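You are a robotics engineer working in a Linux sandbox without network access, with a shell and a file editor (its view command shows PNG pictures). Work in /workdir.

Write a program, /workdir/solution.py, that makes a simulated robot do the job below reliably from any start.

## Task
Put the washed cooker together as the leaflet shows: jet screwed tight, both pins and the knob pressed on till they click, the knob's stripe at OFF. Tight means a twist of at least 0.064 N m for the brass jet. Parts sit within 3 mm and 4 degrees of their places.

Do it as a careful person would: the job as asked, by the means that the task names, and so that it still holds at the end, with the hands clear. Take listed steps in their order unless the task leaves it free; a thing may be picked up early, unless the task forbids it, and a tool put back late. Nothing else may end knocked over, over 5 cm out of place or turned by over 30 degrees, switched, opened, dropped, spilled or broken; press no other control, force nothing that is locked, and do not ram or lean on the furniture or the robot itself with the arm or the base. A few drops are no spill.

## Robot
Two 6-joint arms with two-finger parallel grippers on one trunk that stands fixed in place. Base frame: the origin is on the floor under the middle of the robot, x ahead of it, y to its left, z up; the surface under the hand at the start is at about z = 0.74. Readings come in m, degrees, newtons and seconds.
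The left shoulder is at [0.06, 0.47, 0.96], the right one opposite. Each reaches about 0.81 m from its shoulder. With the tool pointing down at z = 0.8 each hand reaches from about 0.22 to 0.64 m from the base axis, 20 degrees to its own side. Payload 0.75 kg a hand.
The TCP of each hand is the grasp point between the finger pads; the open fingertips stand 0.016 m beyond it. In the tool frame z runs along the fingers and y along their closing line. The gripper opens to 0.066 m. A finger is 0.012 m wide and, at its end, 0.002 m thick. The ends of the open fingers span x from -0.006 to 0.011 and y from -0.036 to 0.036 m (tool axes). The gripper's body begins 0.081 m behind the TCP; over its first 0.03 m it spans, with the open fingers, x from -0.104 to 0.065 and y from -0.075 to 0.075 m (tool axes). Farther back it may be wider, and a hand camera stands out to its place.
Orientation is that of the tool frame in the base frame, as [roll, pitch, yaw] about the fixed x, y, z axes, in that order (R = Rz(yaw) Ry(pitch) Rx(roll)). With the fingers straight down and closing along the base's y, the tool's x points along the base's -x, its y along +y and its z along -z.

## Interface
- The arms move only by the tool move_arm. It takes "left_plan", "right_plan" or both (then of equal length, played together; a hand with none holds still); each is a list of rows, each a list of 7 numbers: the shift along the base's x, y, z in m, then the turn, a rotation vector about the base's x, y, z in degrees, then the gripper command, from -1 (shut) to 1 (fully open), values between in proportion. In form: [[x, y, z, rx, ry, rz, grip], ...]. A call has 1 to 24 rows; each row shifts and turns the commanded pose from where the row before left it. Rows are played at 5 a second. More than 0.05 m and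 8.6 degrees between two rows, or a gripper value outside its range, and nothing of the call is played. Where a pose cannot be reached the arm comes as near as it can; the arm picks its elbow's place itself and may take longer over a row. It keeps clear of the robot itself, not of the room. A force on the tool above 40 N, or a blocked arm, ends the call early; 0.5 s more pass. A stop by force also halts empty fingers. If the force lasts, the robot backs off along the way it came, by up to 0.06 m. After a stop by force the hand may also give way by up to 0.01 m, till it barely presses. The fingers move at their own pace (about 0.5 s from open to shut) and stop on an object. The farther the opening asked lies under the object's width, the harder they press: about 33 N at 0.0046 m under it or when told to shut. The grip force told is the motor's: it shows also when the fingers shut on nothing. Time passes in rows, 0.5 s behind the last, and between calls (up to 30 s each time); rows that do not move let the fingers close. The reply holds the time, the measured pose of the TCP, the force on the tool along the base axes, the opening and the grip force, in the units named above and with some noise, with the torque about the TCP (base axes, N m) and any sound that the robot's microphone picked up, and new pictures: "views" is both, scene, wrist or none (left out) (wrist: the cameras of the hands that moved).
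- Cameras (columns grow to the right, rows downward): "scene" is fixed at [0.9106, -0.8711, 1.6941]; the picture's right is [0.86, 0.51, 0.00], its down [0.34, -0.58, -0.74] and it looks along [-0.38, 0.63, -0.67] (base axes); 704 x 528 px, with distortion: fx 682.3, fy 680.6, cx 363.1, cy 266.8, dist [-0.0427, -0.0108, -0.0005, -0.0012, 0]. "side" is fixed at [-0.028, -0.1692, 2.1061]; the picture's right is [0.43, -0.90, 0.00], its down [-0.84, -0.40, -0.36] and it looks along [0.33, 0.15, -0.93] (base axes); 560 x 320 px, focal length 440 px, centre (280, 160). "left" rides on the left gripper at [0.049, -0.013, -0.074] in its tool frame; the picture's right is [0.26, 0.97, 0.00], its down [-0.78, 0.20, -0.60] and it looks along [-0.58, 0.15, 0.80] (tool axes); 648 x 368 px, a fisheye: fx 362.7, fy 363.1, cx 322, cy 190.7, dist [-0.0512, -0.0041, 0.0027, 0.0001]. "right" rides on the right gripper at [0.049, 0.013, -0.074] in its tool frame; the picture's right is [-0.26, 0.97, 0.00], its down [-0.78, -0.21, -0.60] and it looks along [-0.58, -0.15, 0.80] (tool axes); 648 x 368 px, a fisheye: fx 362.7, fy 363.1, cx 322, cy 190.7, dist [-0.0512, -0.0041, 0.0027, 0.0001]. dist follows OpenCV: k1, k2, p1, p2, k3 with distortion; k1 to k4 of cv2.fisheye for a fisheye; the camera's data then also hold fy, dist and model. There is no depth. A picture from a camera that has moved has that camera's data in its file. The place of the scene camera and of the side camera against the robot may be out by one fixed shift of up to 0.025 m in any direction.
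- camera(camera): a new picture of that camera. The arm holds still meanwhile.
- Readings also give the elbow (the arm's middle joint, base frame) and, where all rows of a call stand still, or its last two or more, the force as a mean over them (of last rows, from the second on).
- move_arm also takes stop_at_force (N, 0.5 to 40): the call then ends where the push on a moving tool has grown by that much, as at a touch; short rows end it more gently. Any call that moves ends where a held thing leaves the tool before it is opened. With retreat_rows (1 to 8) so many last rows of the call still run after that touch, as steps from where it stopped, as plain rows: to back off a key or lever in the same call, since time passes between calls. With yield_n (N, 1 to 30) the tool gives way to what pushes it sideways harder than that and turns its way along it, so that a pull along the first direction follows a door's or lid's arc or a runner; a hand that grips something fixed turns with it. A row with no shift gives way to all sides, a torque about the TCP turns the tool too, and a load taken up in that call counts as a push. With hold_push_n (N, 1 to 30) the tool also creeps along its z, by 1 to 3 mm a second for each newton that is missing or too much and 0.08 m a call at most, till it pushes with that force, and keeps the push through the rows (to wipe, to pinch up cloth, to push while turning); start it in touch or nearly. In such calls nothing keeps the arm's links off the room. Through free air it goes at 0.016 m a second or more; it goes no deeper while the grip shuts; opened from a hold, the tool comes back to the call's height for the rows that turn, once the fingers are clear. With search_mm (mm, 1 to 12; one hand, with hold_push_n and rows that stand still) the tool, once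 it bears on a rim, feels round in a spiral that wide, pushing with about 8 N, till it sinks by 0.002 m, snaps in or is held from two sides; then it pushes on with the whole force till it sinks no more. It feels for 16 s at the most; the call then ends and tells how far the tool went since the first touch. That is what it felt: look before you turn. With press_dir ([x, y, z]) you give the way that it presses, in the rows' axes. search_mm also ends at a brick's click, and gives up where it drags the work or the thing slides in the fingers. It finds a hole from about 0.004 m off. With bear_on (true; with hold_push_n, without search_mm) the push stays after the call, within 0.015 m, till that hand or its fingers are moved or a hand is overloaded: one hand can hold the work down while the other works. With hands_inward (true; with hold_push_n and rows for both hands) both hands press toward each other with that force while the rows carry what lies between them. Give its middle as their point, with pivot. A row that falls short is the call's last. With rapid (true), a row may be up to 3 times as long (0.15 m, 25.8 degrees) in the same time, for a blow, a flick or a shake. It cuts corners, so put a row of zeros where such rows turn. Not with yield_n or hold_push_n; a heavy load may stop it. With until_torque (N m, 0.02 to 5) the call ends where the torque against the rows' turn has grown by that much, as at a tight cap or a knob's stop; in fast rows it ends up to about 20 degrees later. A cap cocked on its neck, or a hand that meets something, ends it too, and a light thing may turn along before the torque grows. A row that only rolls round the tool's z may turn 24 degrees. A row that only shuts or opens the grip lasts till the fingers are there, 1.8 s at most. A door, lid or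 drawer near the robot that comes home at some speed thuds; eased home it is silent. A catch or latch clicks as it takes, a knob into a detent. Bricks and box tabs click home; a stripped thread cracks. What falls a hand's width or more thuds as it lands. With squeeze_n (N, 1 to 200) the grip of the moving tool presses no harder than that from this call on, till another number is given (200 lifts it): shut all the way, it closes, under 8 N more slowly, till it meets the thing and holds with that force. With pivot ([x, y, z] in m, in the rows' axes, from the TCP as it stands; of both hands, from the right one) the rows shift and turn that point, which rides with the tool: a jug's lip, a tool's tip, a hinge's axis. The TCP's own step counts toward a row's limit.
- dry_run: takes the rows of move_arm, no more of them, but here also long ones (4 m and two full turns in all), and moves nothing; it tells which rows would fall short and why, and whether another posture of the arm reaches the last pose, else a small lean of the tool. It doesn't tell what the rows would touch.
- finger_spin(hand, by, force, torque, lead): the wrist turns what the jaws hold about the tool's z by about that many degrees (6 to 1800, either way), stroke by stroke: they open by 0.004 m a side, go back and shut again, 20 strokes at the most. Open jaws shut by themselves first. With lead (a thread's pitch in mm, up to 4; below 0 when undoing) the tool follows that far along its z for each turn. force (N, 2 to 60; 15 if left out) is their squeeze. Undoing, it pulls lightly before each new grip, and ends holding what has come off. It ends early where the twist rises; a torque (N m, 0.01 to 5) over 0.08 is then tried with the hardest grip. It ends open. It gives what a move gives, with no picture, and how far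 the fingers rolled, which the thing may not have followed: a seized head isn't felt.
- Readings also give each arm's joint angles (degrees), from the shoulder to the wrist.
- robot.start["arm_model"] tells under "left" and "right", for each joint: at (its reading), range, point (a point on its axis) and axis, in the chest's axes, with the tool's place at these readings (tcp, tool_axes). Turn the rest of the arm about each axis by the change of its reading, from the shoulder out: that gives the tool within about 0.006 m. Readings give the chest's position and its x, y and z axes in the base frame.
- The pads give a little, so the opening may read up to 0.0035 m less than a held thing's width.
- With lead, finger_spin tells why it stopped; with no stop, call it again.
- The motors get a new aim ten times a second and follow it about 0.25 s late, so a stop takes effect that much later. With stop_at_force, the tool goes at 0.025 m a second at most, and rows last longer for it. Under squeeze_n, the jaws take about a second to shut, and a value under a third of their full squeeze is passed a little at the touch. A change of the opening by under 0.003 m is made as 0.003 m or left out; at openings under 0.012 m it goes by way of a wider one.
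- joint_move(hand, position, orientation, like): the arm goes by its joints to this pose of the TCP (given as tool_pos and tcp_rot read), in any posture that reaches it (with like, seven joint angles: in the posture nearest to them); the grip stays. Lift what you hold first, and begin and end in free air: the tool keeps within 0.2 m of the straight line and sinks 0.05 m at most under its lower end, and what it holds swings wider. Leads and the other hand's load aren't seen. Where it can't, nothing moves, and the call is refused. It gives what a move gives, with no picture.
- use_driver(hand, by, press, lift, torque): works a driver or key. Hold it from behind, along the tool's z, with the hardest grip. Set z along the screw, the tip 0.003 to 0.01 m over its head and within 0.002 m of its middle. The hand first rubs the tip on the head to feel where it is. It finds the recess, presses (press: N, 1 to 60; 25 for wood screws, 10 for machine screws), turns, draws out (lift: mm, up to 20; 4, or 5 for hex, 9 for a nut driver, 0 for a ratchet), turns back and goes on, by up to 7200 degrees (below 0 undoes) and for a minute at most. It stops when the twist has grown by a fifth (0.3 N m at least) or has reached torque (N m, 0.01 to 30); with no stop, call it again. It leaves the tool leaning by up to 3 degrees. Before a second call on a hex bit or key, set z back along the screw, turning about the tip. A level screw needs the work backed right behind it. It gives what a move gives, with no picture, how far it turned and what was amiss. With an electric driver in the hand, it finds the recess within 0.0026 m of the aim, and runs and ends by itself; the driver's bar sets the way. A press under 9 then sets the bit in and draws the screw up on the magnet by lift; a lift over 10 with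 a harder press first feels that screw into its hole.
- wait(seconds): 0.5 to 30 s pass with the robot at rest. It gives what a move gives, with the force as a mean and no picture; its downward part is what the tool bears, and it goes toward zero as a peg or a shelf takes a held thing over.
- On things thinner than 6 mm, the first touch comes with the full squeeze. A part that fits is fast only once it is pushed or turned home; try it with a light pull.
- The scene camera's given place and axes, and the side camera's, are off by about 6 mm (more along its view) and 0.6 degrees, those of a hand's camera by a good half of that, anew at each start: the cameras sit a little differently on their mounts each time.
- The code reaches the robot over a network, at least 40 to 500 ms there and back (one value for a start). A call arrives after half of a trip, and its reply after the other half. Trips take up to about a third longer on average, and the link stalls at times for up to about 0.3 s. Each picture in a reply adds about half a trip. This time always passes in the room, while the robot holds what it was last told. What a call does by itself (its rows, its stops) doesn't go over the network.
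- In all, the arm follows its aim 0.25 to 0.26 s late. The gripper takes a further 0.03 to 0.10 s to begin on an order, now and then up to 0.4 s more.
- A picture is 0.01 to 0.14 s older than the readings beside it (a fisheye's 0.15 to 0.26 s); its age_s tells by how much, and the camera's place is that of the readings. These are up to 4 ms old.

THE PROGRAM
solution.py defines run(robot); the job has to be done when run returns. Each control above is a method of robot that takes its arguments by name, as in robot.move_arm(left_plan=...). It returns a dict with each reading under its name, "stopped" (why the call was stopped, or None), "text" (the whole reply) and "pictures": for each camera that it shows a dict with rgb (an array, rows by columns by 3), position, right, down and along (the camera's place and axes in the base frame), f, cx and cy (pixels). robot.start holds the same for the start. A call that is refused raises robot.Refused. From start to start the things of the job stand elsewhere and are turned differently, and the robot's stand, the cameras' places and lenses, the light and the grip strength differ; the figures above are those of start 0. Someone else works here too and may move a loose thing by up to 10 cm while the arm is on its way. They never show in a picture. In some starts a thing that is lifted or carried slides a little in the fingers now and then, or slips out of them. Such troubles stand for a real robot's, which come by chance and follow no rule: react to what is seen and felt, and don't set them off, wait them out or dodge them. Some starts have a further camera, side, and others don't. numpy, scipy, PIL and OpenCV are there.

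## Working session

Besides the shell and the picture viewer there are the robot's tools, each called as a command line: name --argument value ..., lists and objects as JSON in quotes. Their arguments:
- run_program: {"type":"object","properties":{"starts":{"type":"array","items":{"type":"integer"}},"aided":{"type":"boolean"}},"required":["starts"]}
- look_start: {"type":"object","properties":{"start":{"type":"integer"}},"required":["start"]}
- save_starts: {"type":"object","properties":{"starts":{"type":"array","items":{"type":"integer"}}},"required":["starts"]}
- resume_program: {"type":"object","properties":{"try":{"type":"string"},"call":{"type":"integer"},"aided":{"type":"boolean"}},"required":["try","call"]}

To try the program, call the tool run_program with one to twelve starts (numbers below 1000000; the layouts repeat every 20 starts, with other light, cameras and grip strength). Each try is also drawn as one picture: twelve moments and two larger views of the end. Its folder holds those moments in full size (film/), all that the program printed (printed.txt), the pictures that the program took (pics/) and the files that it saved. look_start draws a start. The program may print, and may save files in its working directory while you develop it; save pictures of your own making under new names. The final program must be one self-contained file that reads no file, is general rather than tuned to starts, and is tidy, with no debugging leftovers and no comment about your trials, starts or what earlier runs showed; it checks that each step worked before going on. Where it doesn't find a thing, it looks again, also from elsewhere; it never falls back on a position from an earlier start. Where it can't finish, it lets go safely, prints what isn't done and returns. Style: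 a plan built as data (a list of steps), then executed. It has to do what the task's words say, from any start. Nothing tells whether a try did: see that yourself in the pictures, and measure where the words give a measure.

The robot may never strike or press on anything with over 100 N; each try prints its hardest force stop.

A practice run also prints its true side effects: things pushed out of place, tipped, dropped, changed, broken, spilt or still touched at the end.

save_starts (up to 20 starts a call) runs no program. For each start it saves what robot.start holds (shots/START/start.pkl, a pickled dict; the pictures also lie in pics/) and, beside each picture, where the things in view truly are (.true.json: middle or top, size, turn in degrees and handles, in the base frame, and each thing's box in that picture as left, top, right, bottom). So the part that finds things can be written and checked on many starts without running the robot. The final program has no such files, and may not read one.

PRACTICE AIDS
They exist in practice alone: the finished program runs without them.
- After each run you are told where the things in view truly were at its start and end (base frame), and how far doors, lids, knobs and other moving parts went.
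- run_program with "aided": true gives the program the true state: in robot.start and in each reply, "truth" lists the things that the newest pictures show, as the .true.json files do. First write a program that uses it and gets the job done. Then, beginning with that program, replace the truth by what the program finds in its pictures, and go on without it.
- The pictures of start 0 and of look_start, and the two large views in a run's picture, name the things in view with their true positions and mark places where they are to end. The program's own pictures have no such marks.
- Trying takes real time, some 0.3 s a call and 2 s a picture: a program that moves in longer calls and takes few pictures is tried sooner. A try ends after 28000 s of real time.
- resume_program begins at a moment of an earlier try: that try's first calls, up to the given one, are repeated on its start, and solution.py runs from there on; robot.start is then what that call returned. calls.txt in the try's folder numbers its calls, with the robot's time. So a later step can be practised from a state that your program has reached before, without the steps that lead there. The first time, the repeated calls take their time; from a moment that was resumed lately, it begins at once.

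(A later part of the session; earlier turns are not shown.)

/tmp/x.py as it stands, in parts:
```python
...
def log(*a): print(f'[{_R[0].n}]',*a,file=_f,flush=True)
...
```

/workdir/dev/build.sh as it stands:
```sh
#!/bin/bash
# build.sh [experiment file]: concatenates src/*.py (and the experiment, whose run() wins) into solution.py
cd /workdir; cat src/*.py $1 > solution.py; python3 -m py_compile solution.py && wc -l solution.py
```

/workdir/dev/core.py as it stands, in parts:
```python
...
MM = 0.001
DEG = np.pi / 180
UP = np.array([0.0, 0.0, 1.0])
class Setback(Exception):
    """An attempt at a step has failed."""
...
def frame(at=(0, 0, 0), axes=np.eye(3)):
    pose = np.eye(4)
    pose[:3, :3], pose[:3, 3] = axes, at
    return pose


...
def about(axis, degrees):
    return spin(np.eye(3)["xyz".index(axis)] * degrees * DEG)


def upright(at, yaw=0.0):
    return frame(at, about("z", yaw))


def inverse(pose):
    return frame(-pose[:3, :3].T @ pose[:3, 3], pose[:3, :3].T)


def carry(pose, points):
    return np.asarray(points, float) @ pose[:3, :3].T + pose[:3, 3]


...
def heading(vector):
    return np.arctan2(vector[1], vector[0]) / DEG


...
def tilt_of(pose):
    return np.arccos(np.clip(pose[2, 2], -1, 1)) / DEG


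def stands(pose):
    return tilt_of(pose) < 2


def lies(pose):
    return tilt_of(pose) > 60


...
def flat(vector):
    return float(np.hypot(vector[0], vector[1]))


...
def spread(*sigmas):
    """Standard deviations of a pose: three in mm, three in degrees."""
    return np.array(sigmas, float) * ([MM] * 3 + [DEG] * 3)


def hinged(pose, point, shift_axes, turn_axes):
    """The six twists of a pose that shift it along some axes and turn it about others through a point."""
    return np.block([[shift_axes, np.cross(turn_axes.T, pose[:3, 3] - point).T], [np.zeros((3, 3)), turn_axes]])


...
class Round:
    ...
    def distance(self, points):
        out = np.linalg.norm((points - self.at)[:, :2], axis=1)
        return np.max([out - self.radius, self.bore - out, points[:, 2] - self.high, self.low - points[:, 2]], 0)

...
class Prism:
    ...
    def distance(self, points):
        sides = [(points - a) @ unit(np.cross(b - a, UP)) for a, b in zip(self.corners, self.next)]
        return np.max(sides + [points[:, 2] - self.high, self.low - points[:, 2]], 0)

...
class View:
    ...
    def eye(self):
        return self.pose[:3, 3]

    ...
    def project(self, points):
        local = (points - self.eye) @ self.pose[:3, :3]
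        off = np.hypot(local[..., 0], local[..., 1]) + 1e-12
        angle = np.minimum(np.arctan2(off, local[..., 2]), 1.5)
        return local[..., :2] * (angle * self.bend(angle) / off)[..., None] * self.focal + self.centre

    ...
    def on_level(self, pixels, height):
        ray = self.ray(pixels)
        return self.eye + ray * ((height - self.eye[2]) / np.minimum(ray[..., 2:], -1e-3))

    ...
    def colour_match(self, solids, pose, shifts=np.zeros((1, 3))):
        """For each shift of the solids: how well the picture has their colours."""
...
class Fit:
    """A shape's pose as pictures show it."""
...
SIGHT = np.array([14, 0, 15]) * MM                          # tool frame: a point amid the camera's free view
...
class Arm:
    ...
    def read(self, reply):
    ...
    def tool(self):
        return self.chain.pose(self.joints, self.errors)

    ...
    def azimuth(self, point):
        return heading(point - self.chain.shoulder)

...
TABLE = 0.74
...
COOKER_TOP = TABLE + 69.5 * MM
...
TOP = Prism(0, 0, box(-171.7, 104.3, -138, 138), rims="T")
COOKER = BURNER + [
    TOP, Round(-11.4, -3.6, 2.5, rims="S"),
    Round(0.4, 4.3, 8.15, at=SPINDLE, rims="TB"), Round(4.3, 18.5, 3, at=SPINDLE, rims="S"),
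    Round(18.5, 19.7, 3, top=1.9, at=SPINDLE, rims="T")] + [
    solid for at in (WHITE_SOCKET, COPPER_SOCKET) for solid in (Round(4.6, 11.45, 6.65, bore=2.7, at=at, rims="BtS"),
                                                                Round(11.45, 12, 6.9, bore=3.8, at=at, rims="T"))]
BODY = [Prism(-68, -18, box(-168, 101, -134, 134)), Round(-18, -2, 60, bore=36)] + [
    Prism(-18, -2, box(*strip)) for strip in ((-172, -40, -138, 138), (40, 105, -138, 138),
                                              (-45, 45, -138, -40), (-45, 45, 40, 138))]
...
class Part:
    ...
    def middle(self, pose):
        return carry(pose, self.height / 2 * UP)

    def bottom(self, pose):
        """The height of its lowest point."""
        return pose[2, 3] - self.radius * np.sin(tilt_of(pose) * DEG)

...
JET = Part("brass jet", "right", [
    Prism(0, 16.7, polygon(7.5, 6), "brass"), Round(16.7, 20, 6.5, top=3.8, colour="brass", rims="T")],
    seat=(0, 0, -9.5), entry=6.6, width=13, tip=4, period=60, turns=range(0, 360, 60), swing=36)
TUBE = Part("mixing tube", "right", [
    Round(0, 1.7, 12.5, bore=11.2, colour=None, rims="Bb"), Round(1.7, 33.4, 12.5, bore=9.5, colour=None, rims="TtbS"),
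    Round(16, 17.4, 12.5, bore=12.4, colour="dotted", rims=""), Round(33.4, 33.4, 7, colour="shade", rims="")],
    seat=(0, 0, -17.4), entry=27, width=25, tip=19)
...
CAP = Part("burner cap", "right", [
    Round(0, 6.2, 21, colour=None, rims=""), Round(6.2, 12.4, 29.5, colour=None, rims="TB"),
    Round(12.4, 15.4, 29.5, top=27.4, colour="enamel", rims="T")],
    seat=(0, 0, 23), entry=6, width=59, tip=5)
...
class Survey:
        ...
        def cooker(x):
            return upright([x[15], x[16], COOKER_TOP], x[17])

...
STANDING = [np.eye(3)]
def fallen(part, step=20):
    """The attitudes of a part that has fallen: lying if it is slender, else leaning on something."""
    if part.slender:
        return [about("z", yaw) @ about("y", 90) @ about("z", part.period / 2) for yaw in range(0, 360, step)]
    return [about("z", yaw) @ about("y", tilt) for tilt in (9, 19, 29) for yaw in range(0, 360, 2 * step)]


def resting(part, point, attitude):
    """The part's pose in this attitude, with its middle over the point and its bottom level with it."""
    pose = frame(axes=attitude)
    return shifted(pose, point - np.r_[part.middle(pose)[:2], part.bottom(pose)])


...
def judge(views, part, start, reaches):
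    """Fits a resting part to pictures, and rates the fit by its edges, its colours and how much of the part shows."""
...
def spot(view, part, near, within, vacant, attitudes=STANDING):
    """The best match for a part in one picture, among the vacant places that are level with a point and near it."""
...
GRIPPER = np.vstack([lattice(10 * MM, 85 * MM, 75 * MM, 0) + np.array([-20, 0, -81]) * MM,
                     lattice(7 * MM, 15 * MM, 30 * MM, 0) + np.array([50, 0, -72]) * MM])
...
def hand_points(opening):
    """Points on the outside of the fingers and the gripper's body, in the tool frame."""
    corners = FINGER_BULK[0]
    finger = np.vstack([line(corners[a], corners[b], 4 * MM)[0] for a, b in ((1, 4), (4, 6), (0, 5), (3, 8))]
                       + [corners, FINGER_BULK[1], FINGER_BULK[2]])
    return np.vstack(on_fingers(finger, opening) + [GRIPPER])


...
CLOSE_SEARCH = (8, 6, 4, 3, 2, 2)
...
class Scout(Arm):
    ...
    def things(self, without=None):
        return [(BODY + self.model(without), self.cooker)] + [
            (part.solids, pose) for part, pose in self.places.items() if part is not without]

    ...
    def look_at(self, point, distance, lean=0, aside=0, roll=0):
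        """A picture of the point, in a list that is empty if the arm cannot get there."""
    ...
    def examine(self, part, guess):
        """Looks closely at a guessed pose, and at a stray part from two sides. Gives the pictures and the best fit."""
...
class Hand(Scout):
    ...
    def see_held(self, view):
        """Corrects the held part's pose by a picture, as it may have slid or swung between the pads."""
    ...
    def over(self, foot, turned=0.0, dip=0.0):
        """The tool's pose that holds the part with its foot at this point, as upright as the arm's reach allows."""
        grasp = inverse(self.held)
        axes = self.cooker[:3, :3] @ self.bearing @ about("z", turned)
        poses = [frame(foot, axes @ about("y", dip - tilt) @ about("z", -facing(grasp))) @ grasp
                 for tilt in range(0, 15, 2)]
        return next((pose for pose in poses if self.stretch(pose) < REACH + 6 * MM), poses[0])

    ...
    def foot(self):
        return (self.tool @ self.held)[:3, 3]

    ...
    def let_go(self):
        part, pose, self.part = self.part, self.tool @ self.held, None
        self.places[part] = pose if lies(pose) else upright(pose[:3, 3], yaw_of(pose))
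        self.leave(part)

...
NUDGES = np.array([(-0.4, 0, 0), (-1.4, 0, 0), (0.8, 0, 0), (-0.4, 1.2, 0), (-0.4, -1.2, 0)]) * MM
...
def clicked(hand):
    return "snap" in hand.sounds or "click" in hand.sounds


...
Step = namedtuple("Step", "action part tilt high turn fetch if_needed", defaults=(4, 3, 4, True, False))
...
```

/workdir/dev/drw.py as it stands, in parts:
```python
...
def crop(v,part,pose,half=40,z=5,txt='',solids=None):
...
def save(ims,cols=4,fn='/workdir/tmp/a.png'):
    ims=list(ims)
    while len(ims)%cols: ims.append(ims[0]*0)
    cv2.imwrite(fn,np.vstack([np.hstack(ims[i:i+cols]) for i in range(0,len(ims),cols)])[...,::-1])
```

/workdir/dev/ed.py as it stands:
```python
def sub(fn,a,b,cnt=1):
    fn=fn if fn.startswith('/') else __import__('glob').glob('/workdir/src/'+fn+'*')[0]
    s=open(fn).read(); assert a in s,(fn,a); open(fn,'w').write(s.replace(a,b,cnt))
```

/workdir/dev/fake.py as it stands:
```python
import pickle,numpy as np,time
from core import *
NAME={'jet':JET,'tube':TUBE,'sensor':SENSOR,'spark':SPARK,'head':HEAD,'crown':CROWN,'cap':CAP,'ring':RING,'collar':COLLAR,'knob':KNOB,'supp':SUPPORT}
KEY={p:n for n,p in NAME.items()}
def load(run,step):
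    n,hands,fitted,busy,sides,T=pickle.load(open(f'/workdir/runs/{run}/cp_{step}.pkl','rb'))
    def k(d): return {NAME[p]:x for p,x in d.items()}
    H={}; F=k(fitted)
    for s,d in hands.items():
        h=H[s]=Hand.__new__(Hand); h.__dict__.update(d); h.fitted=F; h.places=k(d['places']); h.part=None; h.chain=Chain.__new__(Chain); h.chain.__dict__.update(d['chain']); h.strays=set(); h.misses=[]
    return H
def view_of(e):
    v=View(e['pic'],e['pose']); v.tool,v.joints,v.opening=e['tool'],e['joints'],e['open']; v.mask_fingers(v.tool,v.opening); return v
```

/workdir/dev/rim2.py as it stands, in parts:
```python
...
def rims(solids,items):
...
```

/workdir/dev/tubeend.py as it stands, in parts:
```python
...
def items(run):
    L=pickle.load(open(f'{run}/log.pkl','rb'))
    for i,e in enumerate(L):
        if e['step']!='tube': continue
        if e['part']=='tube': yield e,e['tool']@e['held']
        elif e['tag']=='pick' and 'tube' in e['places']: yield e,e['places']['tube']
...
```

View /workdir/tmp/a.png

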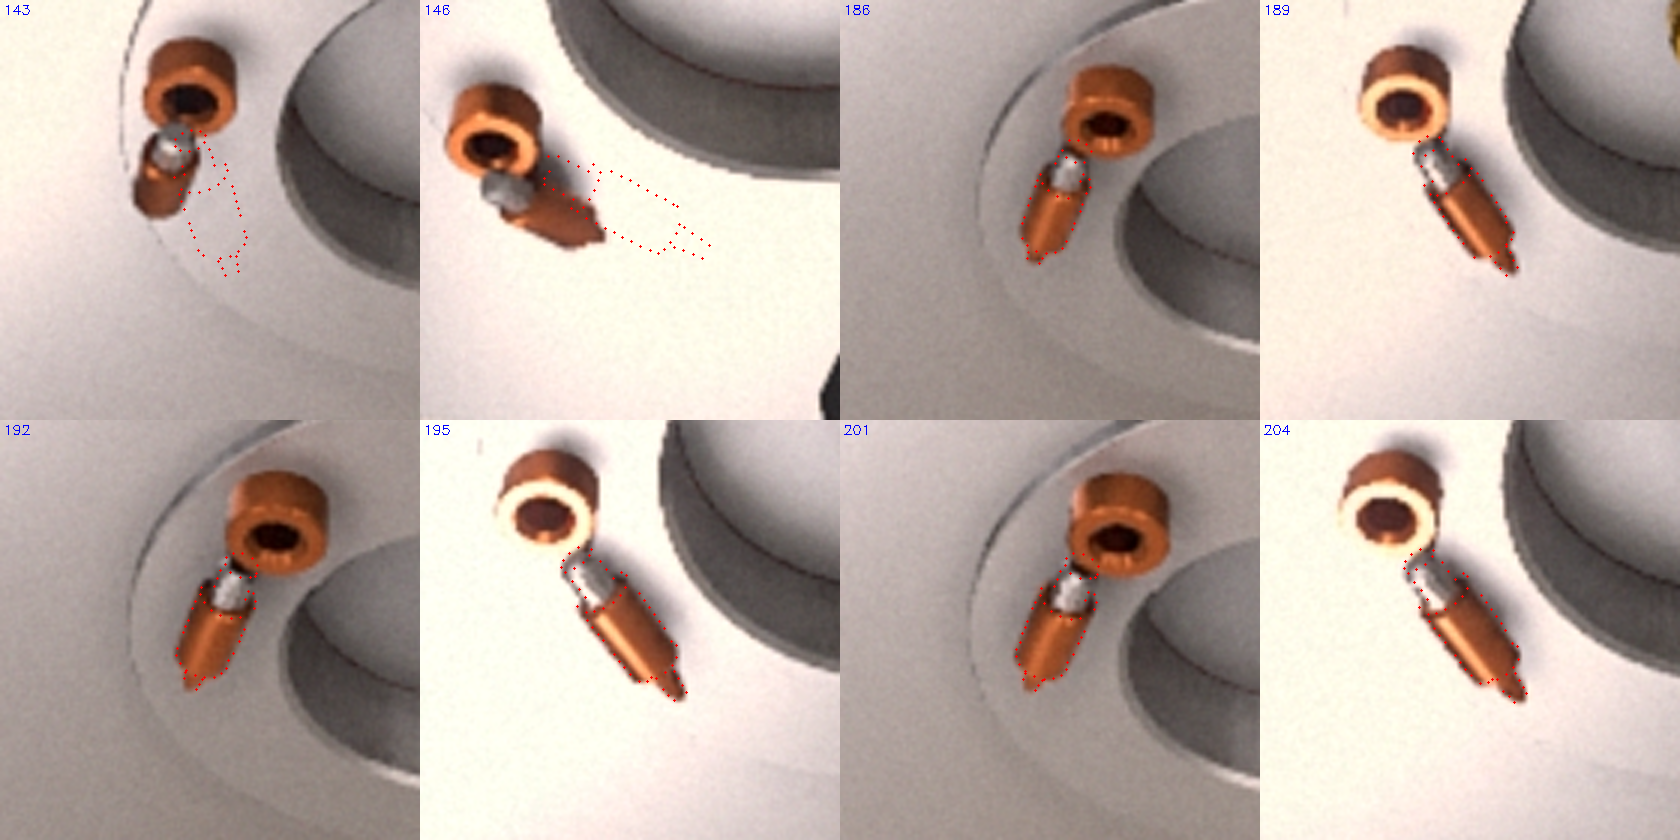

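```bash
cd /workdir/dev; cat ed.py; python3 - <<'EOF'
from ed import sub
# --- parts
sub('e','''COOKER_TOP = TABLE + 69.5 * MM
''','''COOKER_TOP = TABLE + 69.5 * MM
WELL = COOKER_TOP - 17 * MM                     # the floor of the burner's well
''')
sub('e','''        return pose[2, 3] - self.radius * np.sin(tilt_of(pose) * DEG)''','''        return pose[2, 3] + min(0, self.height * pose[2, 2]) - self.radius * np.sin(tilt_of(pose) * DEG)''')
# --- finding
sub('f_zfind','''    usual = stands(pose) and abs(pose[2, 3] - part.stands) < 6 * MM
    tilts = (0.3, 0.3) if stands(pose) else (10, 1.5) if lies(pose) else (6, 6)
    return hinged(pose, part.middle(pose), np.eye(3), pose[:3, :3]) * spread(3, 3, 2 if usual else 4, *tilts,
                                                                             5 if part.period else 0)''','''    low = abs(part.bottom(pose) - part.stands) < 7 * MM
    tilts = (0.3, 0.3) if stands(pose) else (10, 1.5 if low else 6) if lies(pose) else (6, 6)
    sigmas = spread(3, 3, 2 if low and stands(pose) else 4, *tilts, 5 if part.period else 0)
    return hinged(pose, part.middle(pose), np.eye(3), pose[:3, :3]) * sigmas''')
sub('g_work','''def clearance(tool, points, things):
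    """How near the hand's points come to the trays' rims or to the things, which are pairs of solids and their pose."""
    points = carry(tool, points)
    room = points[-len(GRIPPER):, 2].min() - TABLE - 14 * MM
    for solids, pose in things:
        local = carry(inverse(pose), points)
        local = local[local[:, 2] < max(solid.high for solid in solids) + 10 * MM]
        if len(local):
            room = min([room] + [solid.distance(local).min() for solid in solids if solid.high > solid.low])
    return room''','''def nearness(points, things):
    """How near the points come to the things, which are pairs of solids and their pose."""
    room = np.inf
    for solids, pose in things:
        local = carry(inverse(pose), points)
        local = local[local[:, 2] < max(solid.high for solid in solids) + 10 * MM]
        if len(local):
            room = min([room] + [solid.distance(local).min() for solid in solids if solid.high > solid.low])
    return room


def clearance(tool, points, things):
    """How near the hand's points come to the things, or the gripper's body to the trays' rims."""
    return min(nearness(carry(tool, points), things), carry(tool, GRIPPER)[:, 2].min() - TABLE - 14 * MM)''')
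sub('h','''        vacant = (TOP.distance(local * [1, 1, 0]) < MM) == (local[:, 2] > -30 * MM)
''','''        in_well = np.linalg.norm(local[:, :2], axis=1) < 38 * MM - part.radius
        floor = np.where(TOP.distance(local * [1, 1, 0]) > MM, TABLE, np.where(in_well, WELL, COOKER_TOP))
        vacant = (points[:, 2] > floor - 8 * MM) & (points[:, 2] < floor + 42 * MM)
''')
sub('h','''    def guesses(self, views''','''    def has_room(self, part, pose):
        """Whether a slender stray in this pose would be clear of what is known to be there, and may look like it."""
        if not (part.slender and part in self.strays) or flat(pose[:3, 3] - self.seat(part)[:3, 3]) < 4 * MM:
            return True
        return nearness(carry(pose, np.linspace(0.05, 0.95, 6)[:, None] * part.height * UP), self.things(part)) > 0

    def guesses(self, views''')
sub('h','''        fits = [spot(view, part, np.r_[near[:2], level], within, self.vacant, attitudes)
                for view in views for level in ([part.stands, COOKER_TOP] if part in self.strays else [part.stands])]
        fits = [fit for fit in fits if fit.merit > 0.35]''','''        levels = [part.stands, COOKER_TOP, WELL] if part in self.strays else [part.stands]
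        fits = [spot(view, part, np.r_[near[:2], level], within, self.vacant, attitudes)
                for view, level in product(views, levels)]
        fits = [fit for fit in fits if fit.merit > 0.35 and self.has_room(part, fit.pose)]''')
sub('h','''        floor = COOKER_TOP if near[2] > COOKER_TOP - 25 * MM else TABLE + 2 * MM
        levels = floor + np.array([0, 12, 24]) * MM if stray else near[2:]
        best = Fit(guess)
        for attitudes, lead in ((STANDING, 1), (fallen(part, 30), 1.12))[:1 + (stray or part.slender)]:
            for level, view in product(levels, views):
                if best.merit < 0.6 or stray and best.merit < 0.7:
                    fit = spot(view, part, np.r_[near[:2], level], 30 * MM, self.vacant, attitudes)
                    fit = judge(views, part, fit.pose, CLOSE_SEARCH) if stray and fit.merit > 0.25 else fit
                    best = fit if fit.merit > best.merit * (lead if stands(best.pose) else 1) else best
        return views, best''','''
        def candidates():
            if stray and views:
                yield judge(views, part, guess, CLOSE_SEARCH)
            for attitudes in (STANDING, fallen(part, 30))[:1 + (stray or part.slender)]:
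                for level, view in product(STRAY_LEVELS if stray else near[2:], views):
                    fit = spot(view, part, np.r_[near[:2], level], 30 * MM, self.vacant, attitudes)
                    yield judge(views, part, fit.pose, CLOSE_SEARCH) if stray and fit.merit > 0.25 else fit

        def worth(fit):
            return fit.merit * (1.12 if stands(fit.pose) else 1) if self.has_room(part, fit.pose) else 0

        best = Fit(guess)
        for fit in candidates():
            best = max(best, fit, key=worth)
            if best.merit > (0.7 if stray else 0.6):
                break
        return views, best''')
sub('h','''CONVINCING = 0.46 ''','''STRAY_LEVELS = np.r_[TABLE + np.array([2, 14, 26]) * MM, COOKER_TOP + np.array([0, 12, 24]) * MM, WELL]
CONVINCING = 0.46 ''')
seat='''    def seat(self, part):
        """A part's pose on the finished cooker."""
        pose = self.cooker @ frame(part.seat)
        return upright(pose[:3, 3], self.azimuth(pose[:3, 3])) if part.swing else pose

'''
sub('i',seat,'')
sub('h','''    def things(self, without=None):''',seat+'''    def things(self, without=None):''')
# --- hand
sub('i','''                if room > MM:''','''                if room > (-MM if lies(pose) else MM):''')
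sub('i','''            self.see_held(view)
            view.blockers''','''            self.see_held(view)
            if clearance(self.over(carry(self.cooker, at)), hand_points(self.opening), self.things()[:1]) < -5 * MM:
                raise Setback(f"the {self.part.name} has shifted too far in the fingers")
            view.blockers''')
sub('i','''self.look_at(part.middle(seat), 240 if part.radius > 50 * MM else 150, aside=aside)''','''self.look_at(part.middle(seat), 240 if part.radius > 50 * MM else 150, 15, aside)''')
# --- fitting
sub('j_fit','''    for nudge in NUDGES:
''','''    for count, nudge in enumerate(NUDGES):
''')
sub('j_fit','''        if height < seated:
            hand.let_go()''','''        if height < seated + count * MM:      # the held pose may be off; a look at the seat comes afterwards
            hand.let_go()''')
sub('j_fit','''        if miss[2] < -2.2 * MM or clicked(hand):''','''        in_funnel = part is not JET and miss[2] < -0.6 * MM and flat(miss) < 1.5 * MM
        if miss[2] < -2 * MM or in_funnel or clicked(hand):''')
sub('j_fit','''    height = hand.foot[2]
    for force''','''    first = hand.foot
    for force''')
sub('j_fit','''        if hand.foot[2] < height - part.entry - 2 * MM:''','''        if hand.foot[2] < first[2] - part.entry - 2 * MM or flat(hand.foot - first) > 3.5 * MM:''')
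sub('k','''    Step(set_down, CAP),''','''    Step(set_down, CAP, high=2.2),''')
EOF
cd /workdir/runs; for d in 043_start* 044_start53; do awk '/dab at/{f=1} /HEARD snap/{f=0} /STEP/{f=0; s=$3} f&&/push/&&s!="jet"{printf "%s %s %s%s%s%s | ", s,$3,$4,$5,$6,$7}' $d/log.txt | sed 's/rot//g' | cut -c1-900; echo; done
```

```text
def sub(fn,a,b,cnt=1):
    fn=fn if fn.startswith('/') else __import__('glob').glob('/workdir/src/'+fn+'*')[0]
    s=open(fn).read(); assert a in s,(fn,a); open(fn,'w').write(s.replace(a,b,cnt))
sensor -4.0 [-0.20.14.2] | sensor -6.0 [-0.10.52.] | spark -4.0 [0.30.34.6] | spark -6.0 [0.50.42.4] | knob -6.0 [0.20.42.3] | knob -9.0 [0.20.42.2] | knob -12.0 [0.20.42.1] | knob -15.0 [0.10.42.1] | 

sensor -4.0 [0.40.15.7] | sensor -4.0 [0.90.35.8] | sensor -4.0 [0.40.14.5] | sensor -6.0 [0.30.13.6] | spark -6.0 [0.20.82.2] | spark -9.0 [0.30.71.2] | knob -6.0 [0.2-0.12.1] | knob -9.0 [0.3-0.22. | knob -12.0 [0.3-0.21.9] | 

sensor -6.0 [-0.3-0.13.] | sensor -9.0 [-0.-0.11.] | spark -6.0 [0.80.23.] | spark -9.0 [0.70.12.2] | knob -6.0 [-0.-1.13.5] | knob -9.0 [0.2-1.33.4] | 

spark -6.0 [-0.30.32.3] | knob -6.0 [0.6-1.2.3] | knob -9.0 [0.5-1.22.2] | knob -12.0 [0.-1.12.4] | knob -15.0 [0.2-1.22.2] | 


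spark -6.0 [0.20.23.] | spark -9.0 [0.50.22.4] | knob -6.0 [-0.2-1.32.8] | 

sensor -4.0 [0.40.44.9] | sensor -4.0 [-0.70.5.4] | sensor -4.0 [1.0.15.2] | sensor -4.0 [0.0.35.] | sensor -4.0 [0.4-0.25.5] | sensor -4.0 [-0.5-0.6.3] | sensor -4.0 [0.50.25.5] | sensor -4.0 [0.10.16.3] | sensor -4.0 [0.80.15.3] | sensor -4.0 [-0.70.5.1] | sensor -4.0 [-0.0.45.4] | sensor -4.0 [0.0.6.2] | sensor -4.0 [0.60.25.8] | sensor -4.0 [-0.50.45.8] | sensor -4.0 [-0.40.36.] | sensor -4.0 [-0.20.5.] | sensor -4.0 [1.8-0.47.3] | sensor -4.0 [-0.80.15.5] | sensor -4.0 [-0.4-0.6.] | sensor -4.0 [-0.30.15.8] | sensor -4.0 [0.1-0.15.9] | sensor -4.0 [0.20.5.6] | sensor let go[-269.2140.9-65.2] | sensor -4.0 [1.4-0.24.9] | sensor -4.0 [0.70.16.] | sensor -4.0 [0.30.26.3] | sensor -4.0 [-0.80.26.] | sensor -4.0 [0.20.14.2] | sensor -6.0 [0.20.3.7] | sensor -9.0 [0.50.11.9] | sensor -12.0 [0.40.11.6] | spark -6.0 [1.10.32.3] | knob -6.0 [0.70.32.2] | knob -9.0 [0.70.32.1] | knob -12.0 [0
```

```bash
cd /workdir/dev; cat ../src/*.py > core.py; cat st4.py; cat > st5.py <<'EOF'
from fake import *; from drw import *
import sys
def test(run,step,ns,guess_fn=None):
    H=load(run,step); L=pickle.load(open(f'/workdir/runs/{run}/log.pkl','rb')); part=NAME[step]; out=[]
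    for n in ns:
        i=[k for k,e in enumerate(L) if e['n']==n][0]; E=L[i-1:i+1]; e=E[-1]; h=H[e['side']]; h.cooker=e['cooker']; h.places={NAME[k]:v for k,v in e['places'].items()}; h.strays={part}
        q=[view_of(x) for x in E]; it=iter(q); h.look_at=lambda *a,**k:[next(it)]
        g=upright(q[0].on_level(q[0].project(q[0].tool[:3,3]*0+carry(q[0].tool,SIGHT)),COOKER_TOP+0.01)*[1,1,0]+[0,0,COOKER_TOP])
        t=time.time(); views,fit=h.examine(part,g)
        print(run,n,f'{fit.merit:.2f} {fit.share:.2f}',np.round(part.middle(fit.pose)*1e3,1),round(tilt_of(fit.pose)),round(heading(fit.pose[:3,2])),e['truth'][step]['centre'],e['truth'][step]['tilt'],f'{time.time()-t:.0f}s',flush=True)
        out+=[crop(v,part,fit.pose,half=55,z=3,txt=f'{n} {fit.merit:.2f}') for v in views]
    return out
ims=test('044_start61','jet',[138,150,162])+test('044_start55','spark',[281,287,305,325])+test('044_start54','sensor',[123,146])
save(ims,6)
EOF
python3 st5.py
```

```text
from st import *
from st2 import err
for n,(name,H,h,p,es,drop,t,true) in enumerate(cases()):
    if n%2!=int(sys.argv[1]) or sys.argv[2:] and not any(a in name for a in sys.argv[2:]): continue
    q=[view_of(es[0]),view_of(es[1+n//2%2])]; h.look_at=lambda *a,**k:[q.pop(0)]
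    guess=upright([true[0]+.008,true[1]-.006,COOKER_TOP if t['foot_top_z'][0]>0.8 else p.stands]); t0=time.time()
    views,f=h.examine(p,guess); e=err(p,f.pose,t,true)
    if f.merit<0.55 or e[0]>3.5 or abs(e[1])>3 or time.time()-t0>10: print(name,'t',t['tilt'],'%.2f e%.0f/%.0f'%(f.merit,*e),f'{time.time()-t0:.0f}s',flush=True)
    pickle.dump(f.pose,open(f'/workdir/tmp/stp_{name}.pkl','wb'))
044_start61 138 0.43 0.43 [499.1  21.4 801.1] 0 -102 [0.492, 0.029, 0.799] 96 6s
044_start61 150 0.39 0.39 [511.9  21.4 801.8] 0 111 [0.492, 0.029, 0.799] 96 5s
044_start61 162 0.33 0.44 [493.8  19.3 806.1] 0 -83 [0.492, 0.029, 0.799] 96 5s
044_start55 281 0.67 0.67 [416.5  98.7 814.7] 97 74 [0.407, 0.086, 0.815] 90 3s
044_start55 287 0.42 0.42 [416.1  97.4 814.1] 87 -115 [0.407, 0.086, 0.815] 90 3s
044_start55 305 0.32 0.32 [344.1 -47.8 832.1] 0 -138 [0.407, 0.086, 0.815] 90 3s
044_start55 325 0.46 0.46 [350.8 -41.  823.8] 0 -177 [0.407, 0.086, 0.815] 90 3s
044_start54 123 0.45 0.50 [455.4 -66.  822.2] 91 145 [0.472, -0.071, 0.821] 112 4s
044_start54 146 0.42 0.47 [455.7 -62.5 823.1] 84 125 [0.472, -0.071, 0.821] 112 4s
```

View /workdir/tmp/a.png

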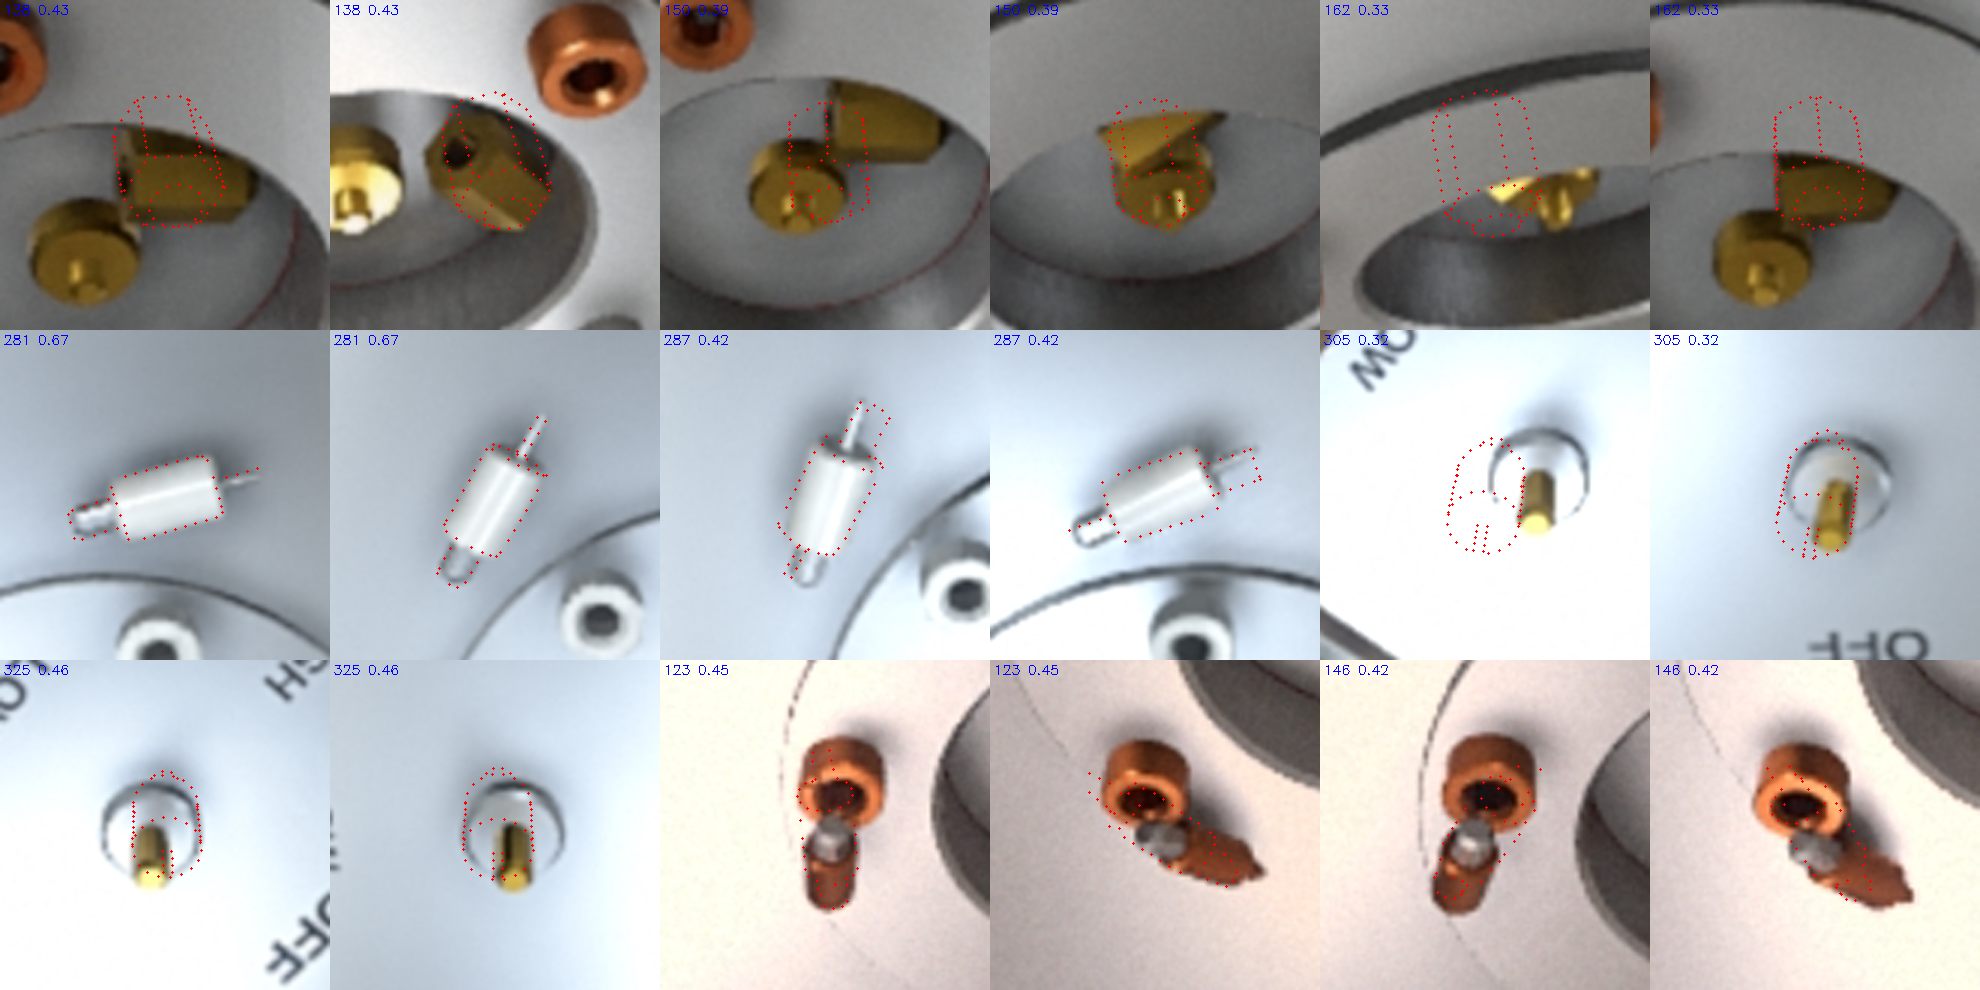

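```bash
cd /workdir/dev; python3 - <<'EOF'
from fake import *; from drw import *
H=load('044_start61','jet'); L=pickle.load(open(f'/workdir/runs/044_start61/log.pkl','rb'))
i=[k for k,e in enumerate(L) if e['n']==138][0]; E=L[i-1:i+1]; h=H['right']; h.cooker=E[0]['cooker']; q=[view_of(x) for x in E]
for v in q: v.blockers=[(BODY+COOKER,h.cooker)]
fits=[]
for yaw in range(0,360,20):
  for roll in (0,30):
    p=resting(JET,carry(h.cooker,np.array([-22.7,4,-17])*MM),about('z',yaw)@about('y',90)@about('z',roll))
    f=judge(q,JET,p,(8,6,4,3,2,2)); fits.append((f.merit,f.share,yaw,roll,f))
fits.sort(key=lambda x:-x[0]); ims=[]
for m,s,y,r,f in fits[:3]:
    print(round(m,2),round(s,2),y,r,f.expected,carry(inverse(h.cooker),JET.middle(f.pose))*1e3,tilt_of(f.pose),[v.colour_match(JET.solids,f.pose) for v in q])
    ims+=[crop(v,JET,f.pose,half=45,z=3) for v in q]
save(ims,6)
EOF
```

```text
0.53 0.83 100 0 118 [-23.17103313   4.41071185 -10.31560953] 94.45780817535314 [array([0.19952323]), array([0.47862628])]
0.52 0.69 280 0 120 [-21.75748939   3.23791511 -11.50401943] 85.87218067079928 [array([0.32345217]), array([0.56139189])]
0.5 0.74 300 0 118 [-21.76588685   1.55637592 -10.15165304] 85.59672062713902 [array([0.20537941]), array([0.53599387])]
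```

View /workdir/tmp/a.png

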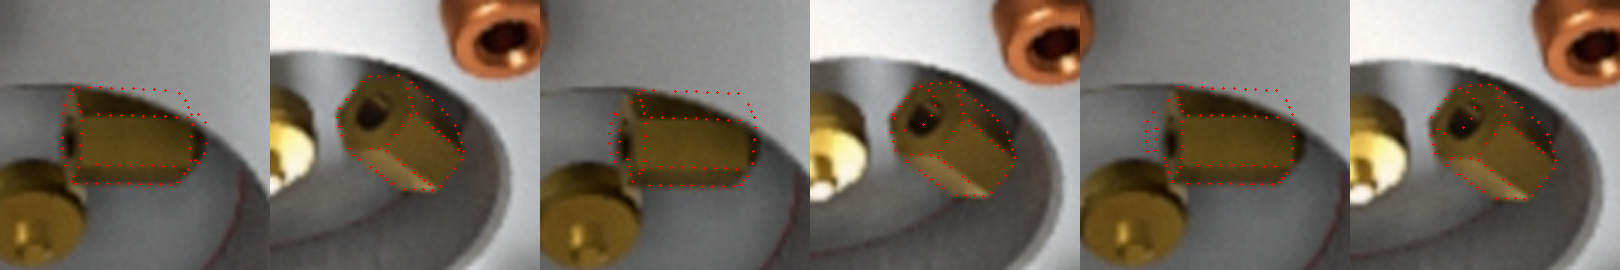

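```bash
cd /workdir/dev; python3 - <<'EOF'
from ed import sub
sub('c','brass=[(0.125, 0, 0.2)','brass=[(0.125, 0, 0.1)')
sub('f_zfind','(10, 1.5 if low else 6)','(10, 1.5 if low else 4)')
sub('h','''        return nearness(carry(pose, np.linspace(0.05, 0.95, 6)[:, None] * part.height * UP), self.things(part)) > 0''',
'''        axis, things = carry(pose, np.linspace(0.05, 0.95, 7)[:, None] * part.height * UP), self.things(part)
        return nearness(axis, things) > 0 and nearness(axis[3:4], things) > part.radius * stands(pose)''')
sub('h','''                    yield judge(views, part, fit.pose, CLOSE_SEARCH) if stray and fit.merit > 0.25 else fit
''','''                    yield judge(views, part, fit.pose, CLOSE_SEARCH) if stray and fit.merit > 0.25 else fit
            if stray and lies(best.pose):
                yield judge(views, part, end_for_end(part, best.pose), CLOSE_SEARCH)
''')
sub('f_zfind','''def footed(view, pose):
    """The pose of the lying tube, with its chamfered end as its foot. A chamfer shifts the dark bore toward the eye."""
    over_end = frame(TUBE.height * UP, about("x", 180))
    if carry(inverse(pose), view.eye)[2] < TUBE.height / 2:
        pose = pose @ over_end
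''','''def end_for_end(part, pose):
    return pose @ frame(part.height * UP, about("x", 180))


def footed(view, pose):
    """The pose of the lying tube, with its chamfered end as its foot. A chamfer shifts the dark bore toward the eye."""
    if carry(inverse(pose), view.eye)[2] < TUBE.height / 2:
        pose = end_for_end(TUBE, pose)
''')
sub('f_zfind','return pose @ over_end if','return end_for_end(TUBE, pose) if')
sub('i','''        self.origin = pose @ upright((0, 0, 0), turn)
''','''        self.origin, self.bumped = pose @ upright((0, 0, 0), turn), not stands(pose)
''')
EOF
cat ../src/*.py > core.py; python3 st5.py | tail -6; (python3 st4.py 0 > /tmp/s0.txt 2>&1 &  python3 st4.py 1 > /tmp/s1.txt 2>&1; wait); cat /tmp/s0.txt /tmp/s1.txt; cat dev.sh
```

```text
044_start55 281 0.70 0.70 [416.7  99.2 814.9] 91 76 [0.407, 0.086, 0.815] 90 4s
044_start55 287 0.54 0.54 [416.6  98.4 813.8] 96 72 [0.407, 0.086, 0.815] 90 3s
044_start55 305 0.32 0.32 [344.1 -47.8 832.1] 0 -138 [0.407, 0.086, 0.815] 90 3s
044_start55 325 0.48 0.48 [317.2 -53.2 809.8] 90 93 [0.407, 0.086, 0.815] 90 3s
044_start54 123 0.43 0.49 [454.9 -65.6 822.7] 90 145 [0.472, -0.071, 0.821] 112 4s
044_start54 146 0.45 0.52 [454.9 -64.4 822.6] 93 139 [0.472, -0.071, 0.821] 112 4s
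43sensor t 90 0.54 e1/0 3s
44knob t 0 0.70 e2/1 12s
46jet t 58 0.63 e2/35 4s
48ring t 4 0.57 e2/-3 4s
48spark t 90 0.50 e1/12 4s
49head t 180 0.27 e6/-180 5s
49cap t 0 0.54 e1/1 4s
44jet t 90 0.34 e21/1 4s
44crown t 180 0.33 e19/-138 6s
44supp t 0 0.70 e2/0 25s
46tube t 90 0.82 e4/-1 2s
46sensor t 0 0.49 e0/0 3s
46supp t 4 0.63 e2/-0 27s
48collar t 156 0.57 e5/-142 5s
48supp t 25 0.45 e10/-5 25s
49tube t 0 0.67 e4/0 3s
49crown t 150 0.24 e19/-150 4s
#!/bin/bash
# dev.sh [until] [run step]: builds solution.py with logging
cd /workdir; cp dev/spy.py /tmp/x.py; [ -n "$EXTRA" ] && cat $EXTRA >> /tmp/x.py
echo "UNTIL='$1'" >> /tmp/x.py
if [ -n "$2" ]; then echo "RESUME=('$2','$3')" >> /tmp/x.py; grep "STEP $3" runs/$2/log.txt; else echo "RESUME=None" >> /tmp/x.py; fi
dev/build.sh /tmp/x.py
```

```bash
cd /workdir/dev; python3 - <<'EOF'
from ed import sub
sub('h','> part.radius * stands(pose)','> part.radius * (1 if stands(pose) else 0.6)')
EOF
cat ../src/*.py > core.py; cd ..; dev/dev.sh; python3 -c "import ast;ast.parse(open('solution.py').read())"; tail -3 solution.py
```

```text
2054 solution.py
        log('END',f'{time.time()-_t0:.0f}s'); pickle.dump(LOG,open('log.pkl','wb'))
UNTIL=''
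RESUME=None
```

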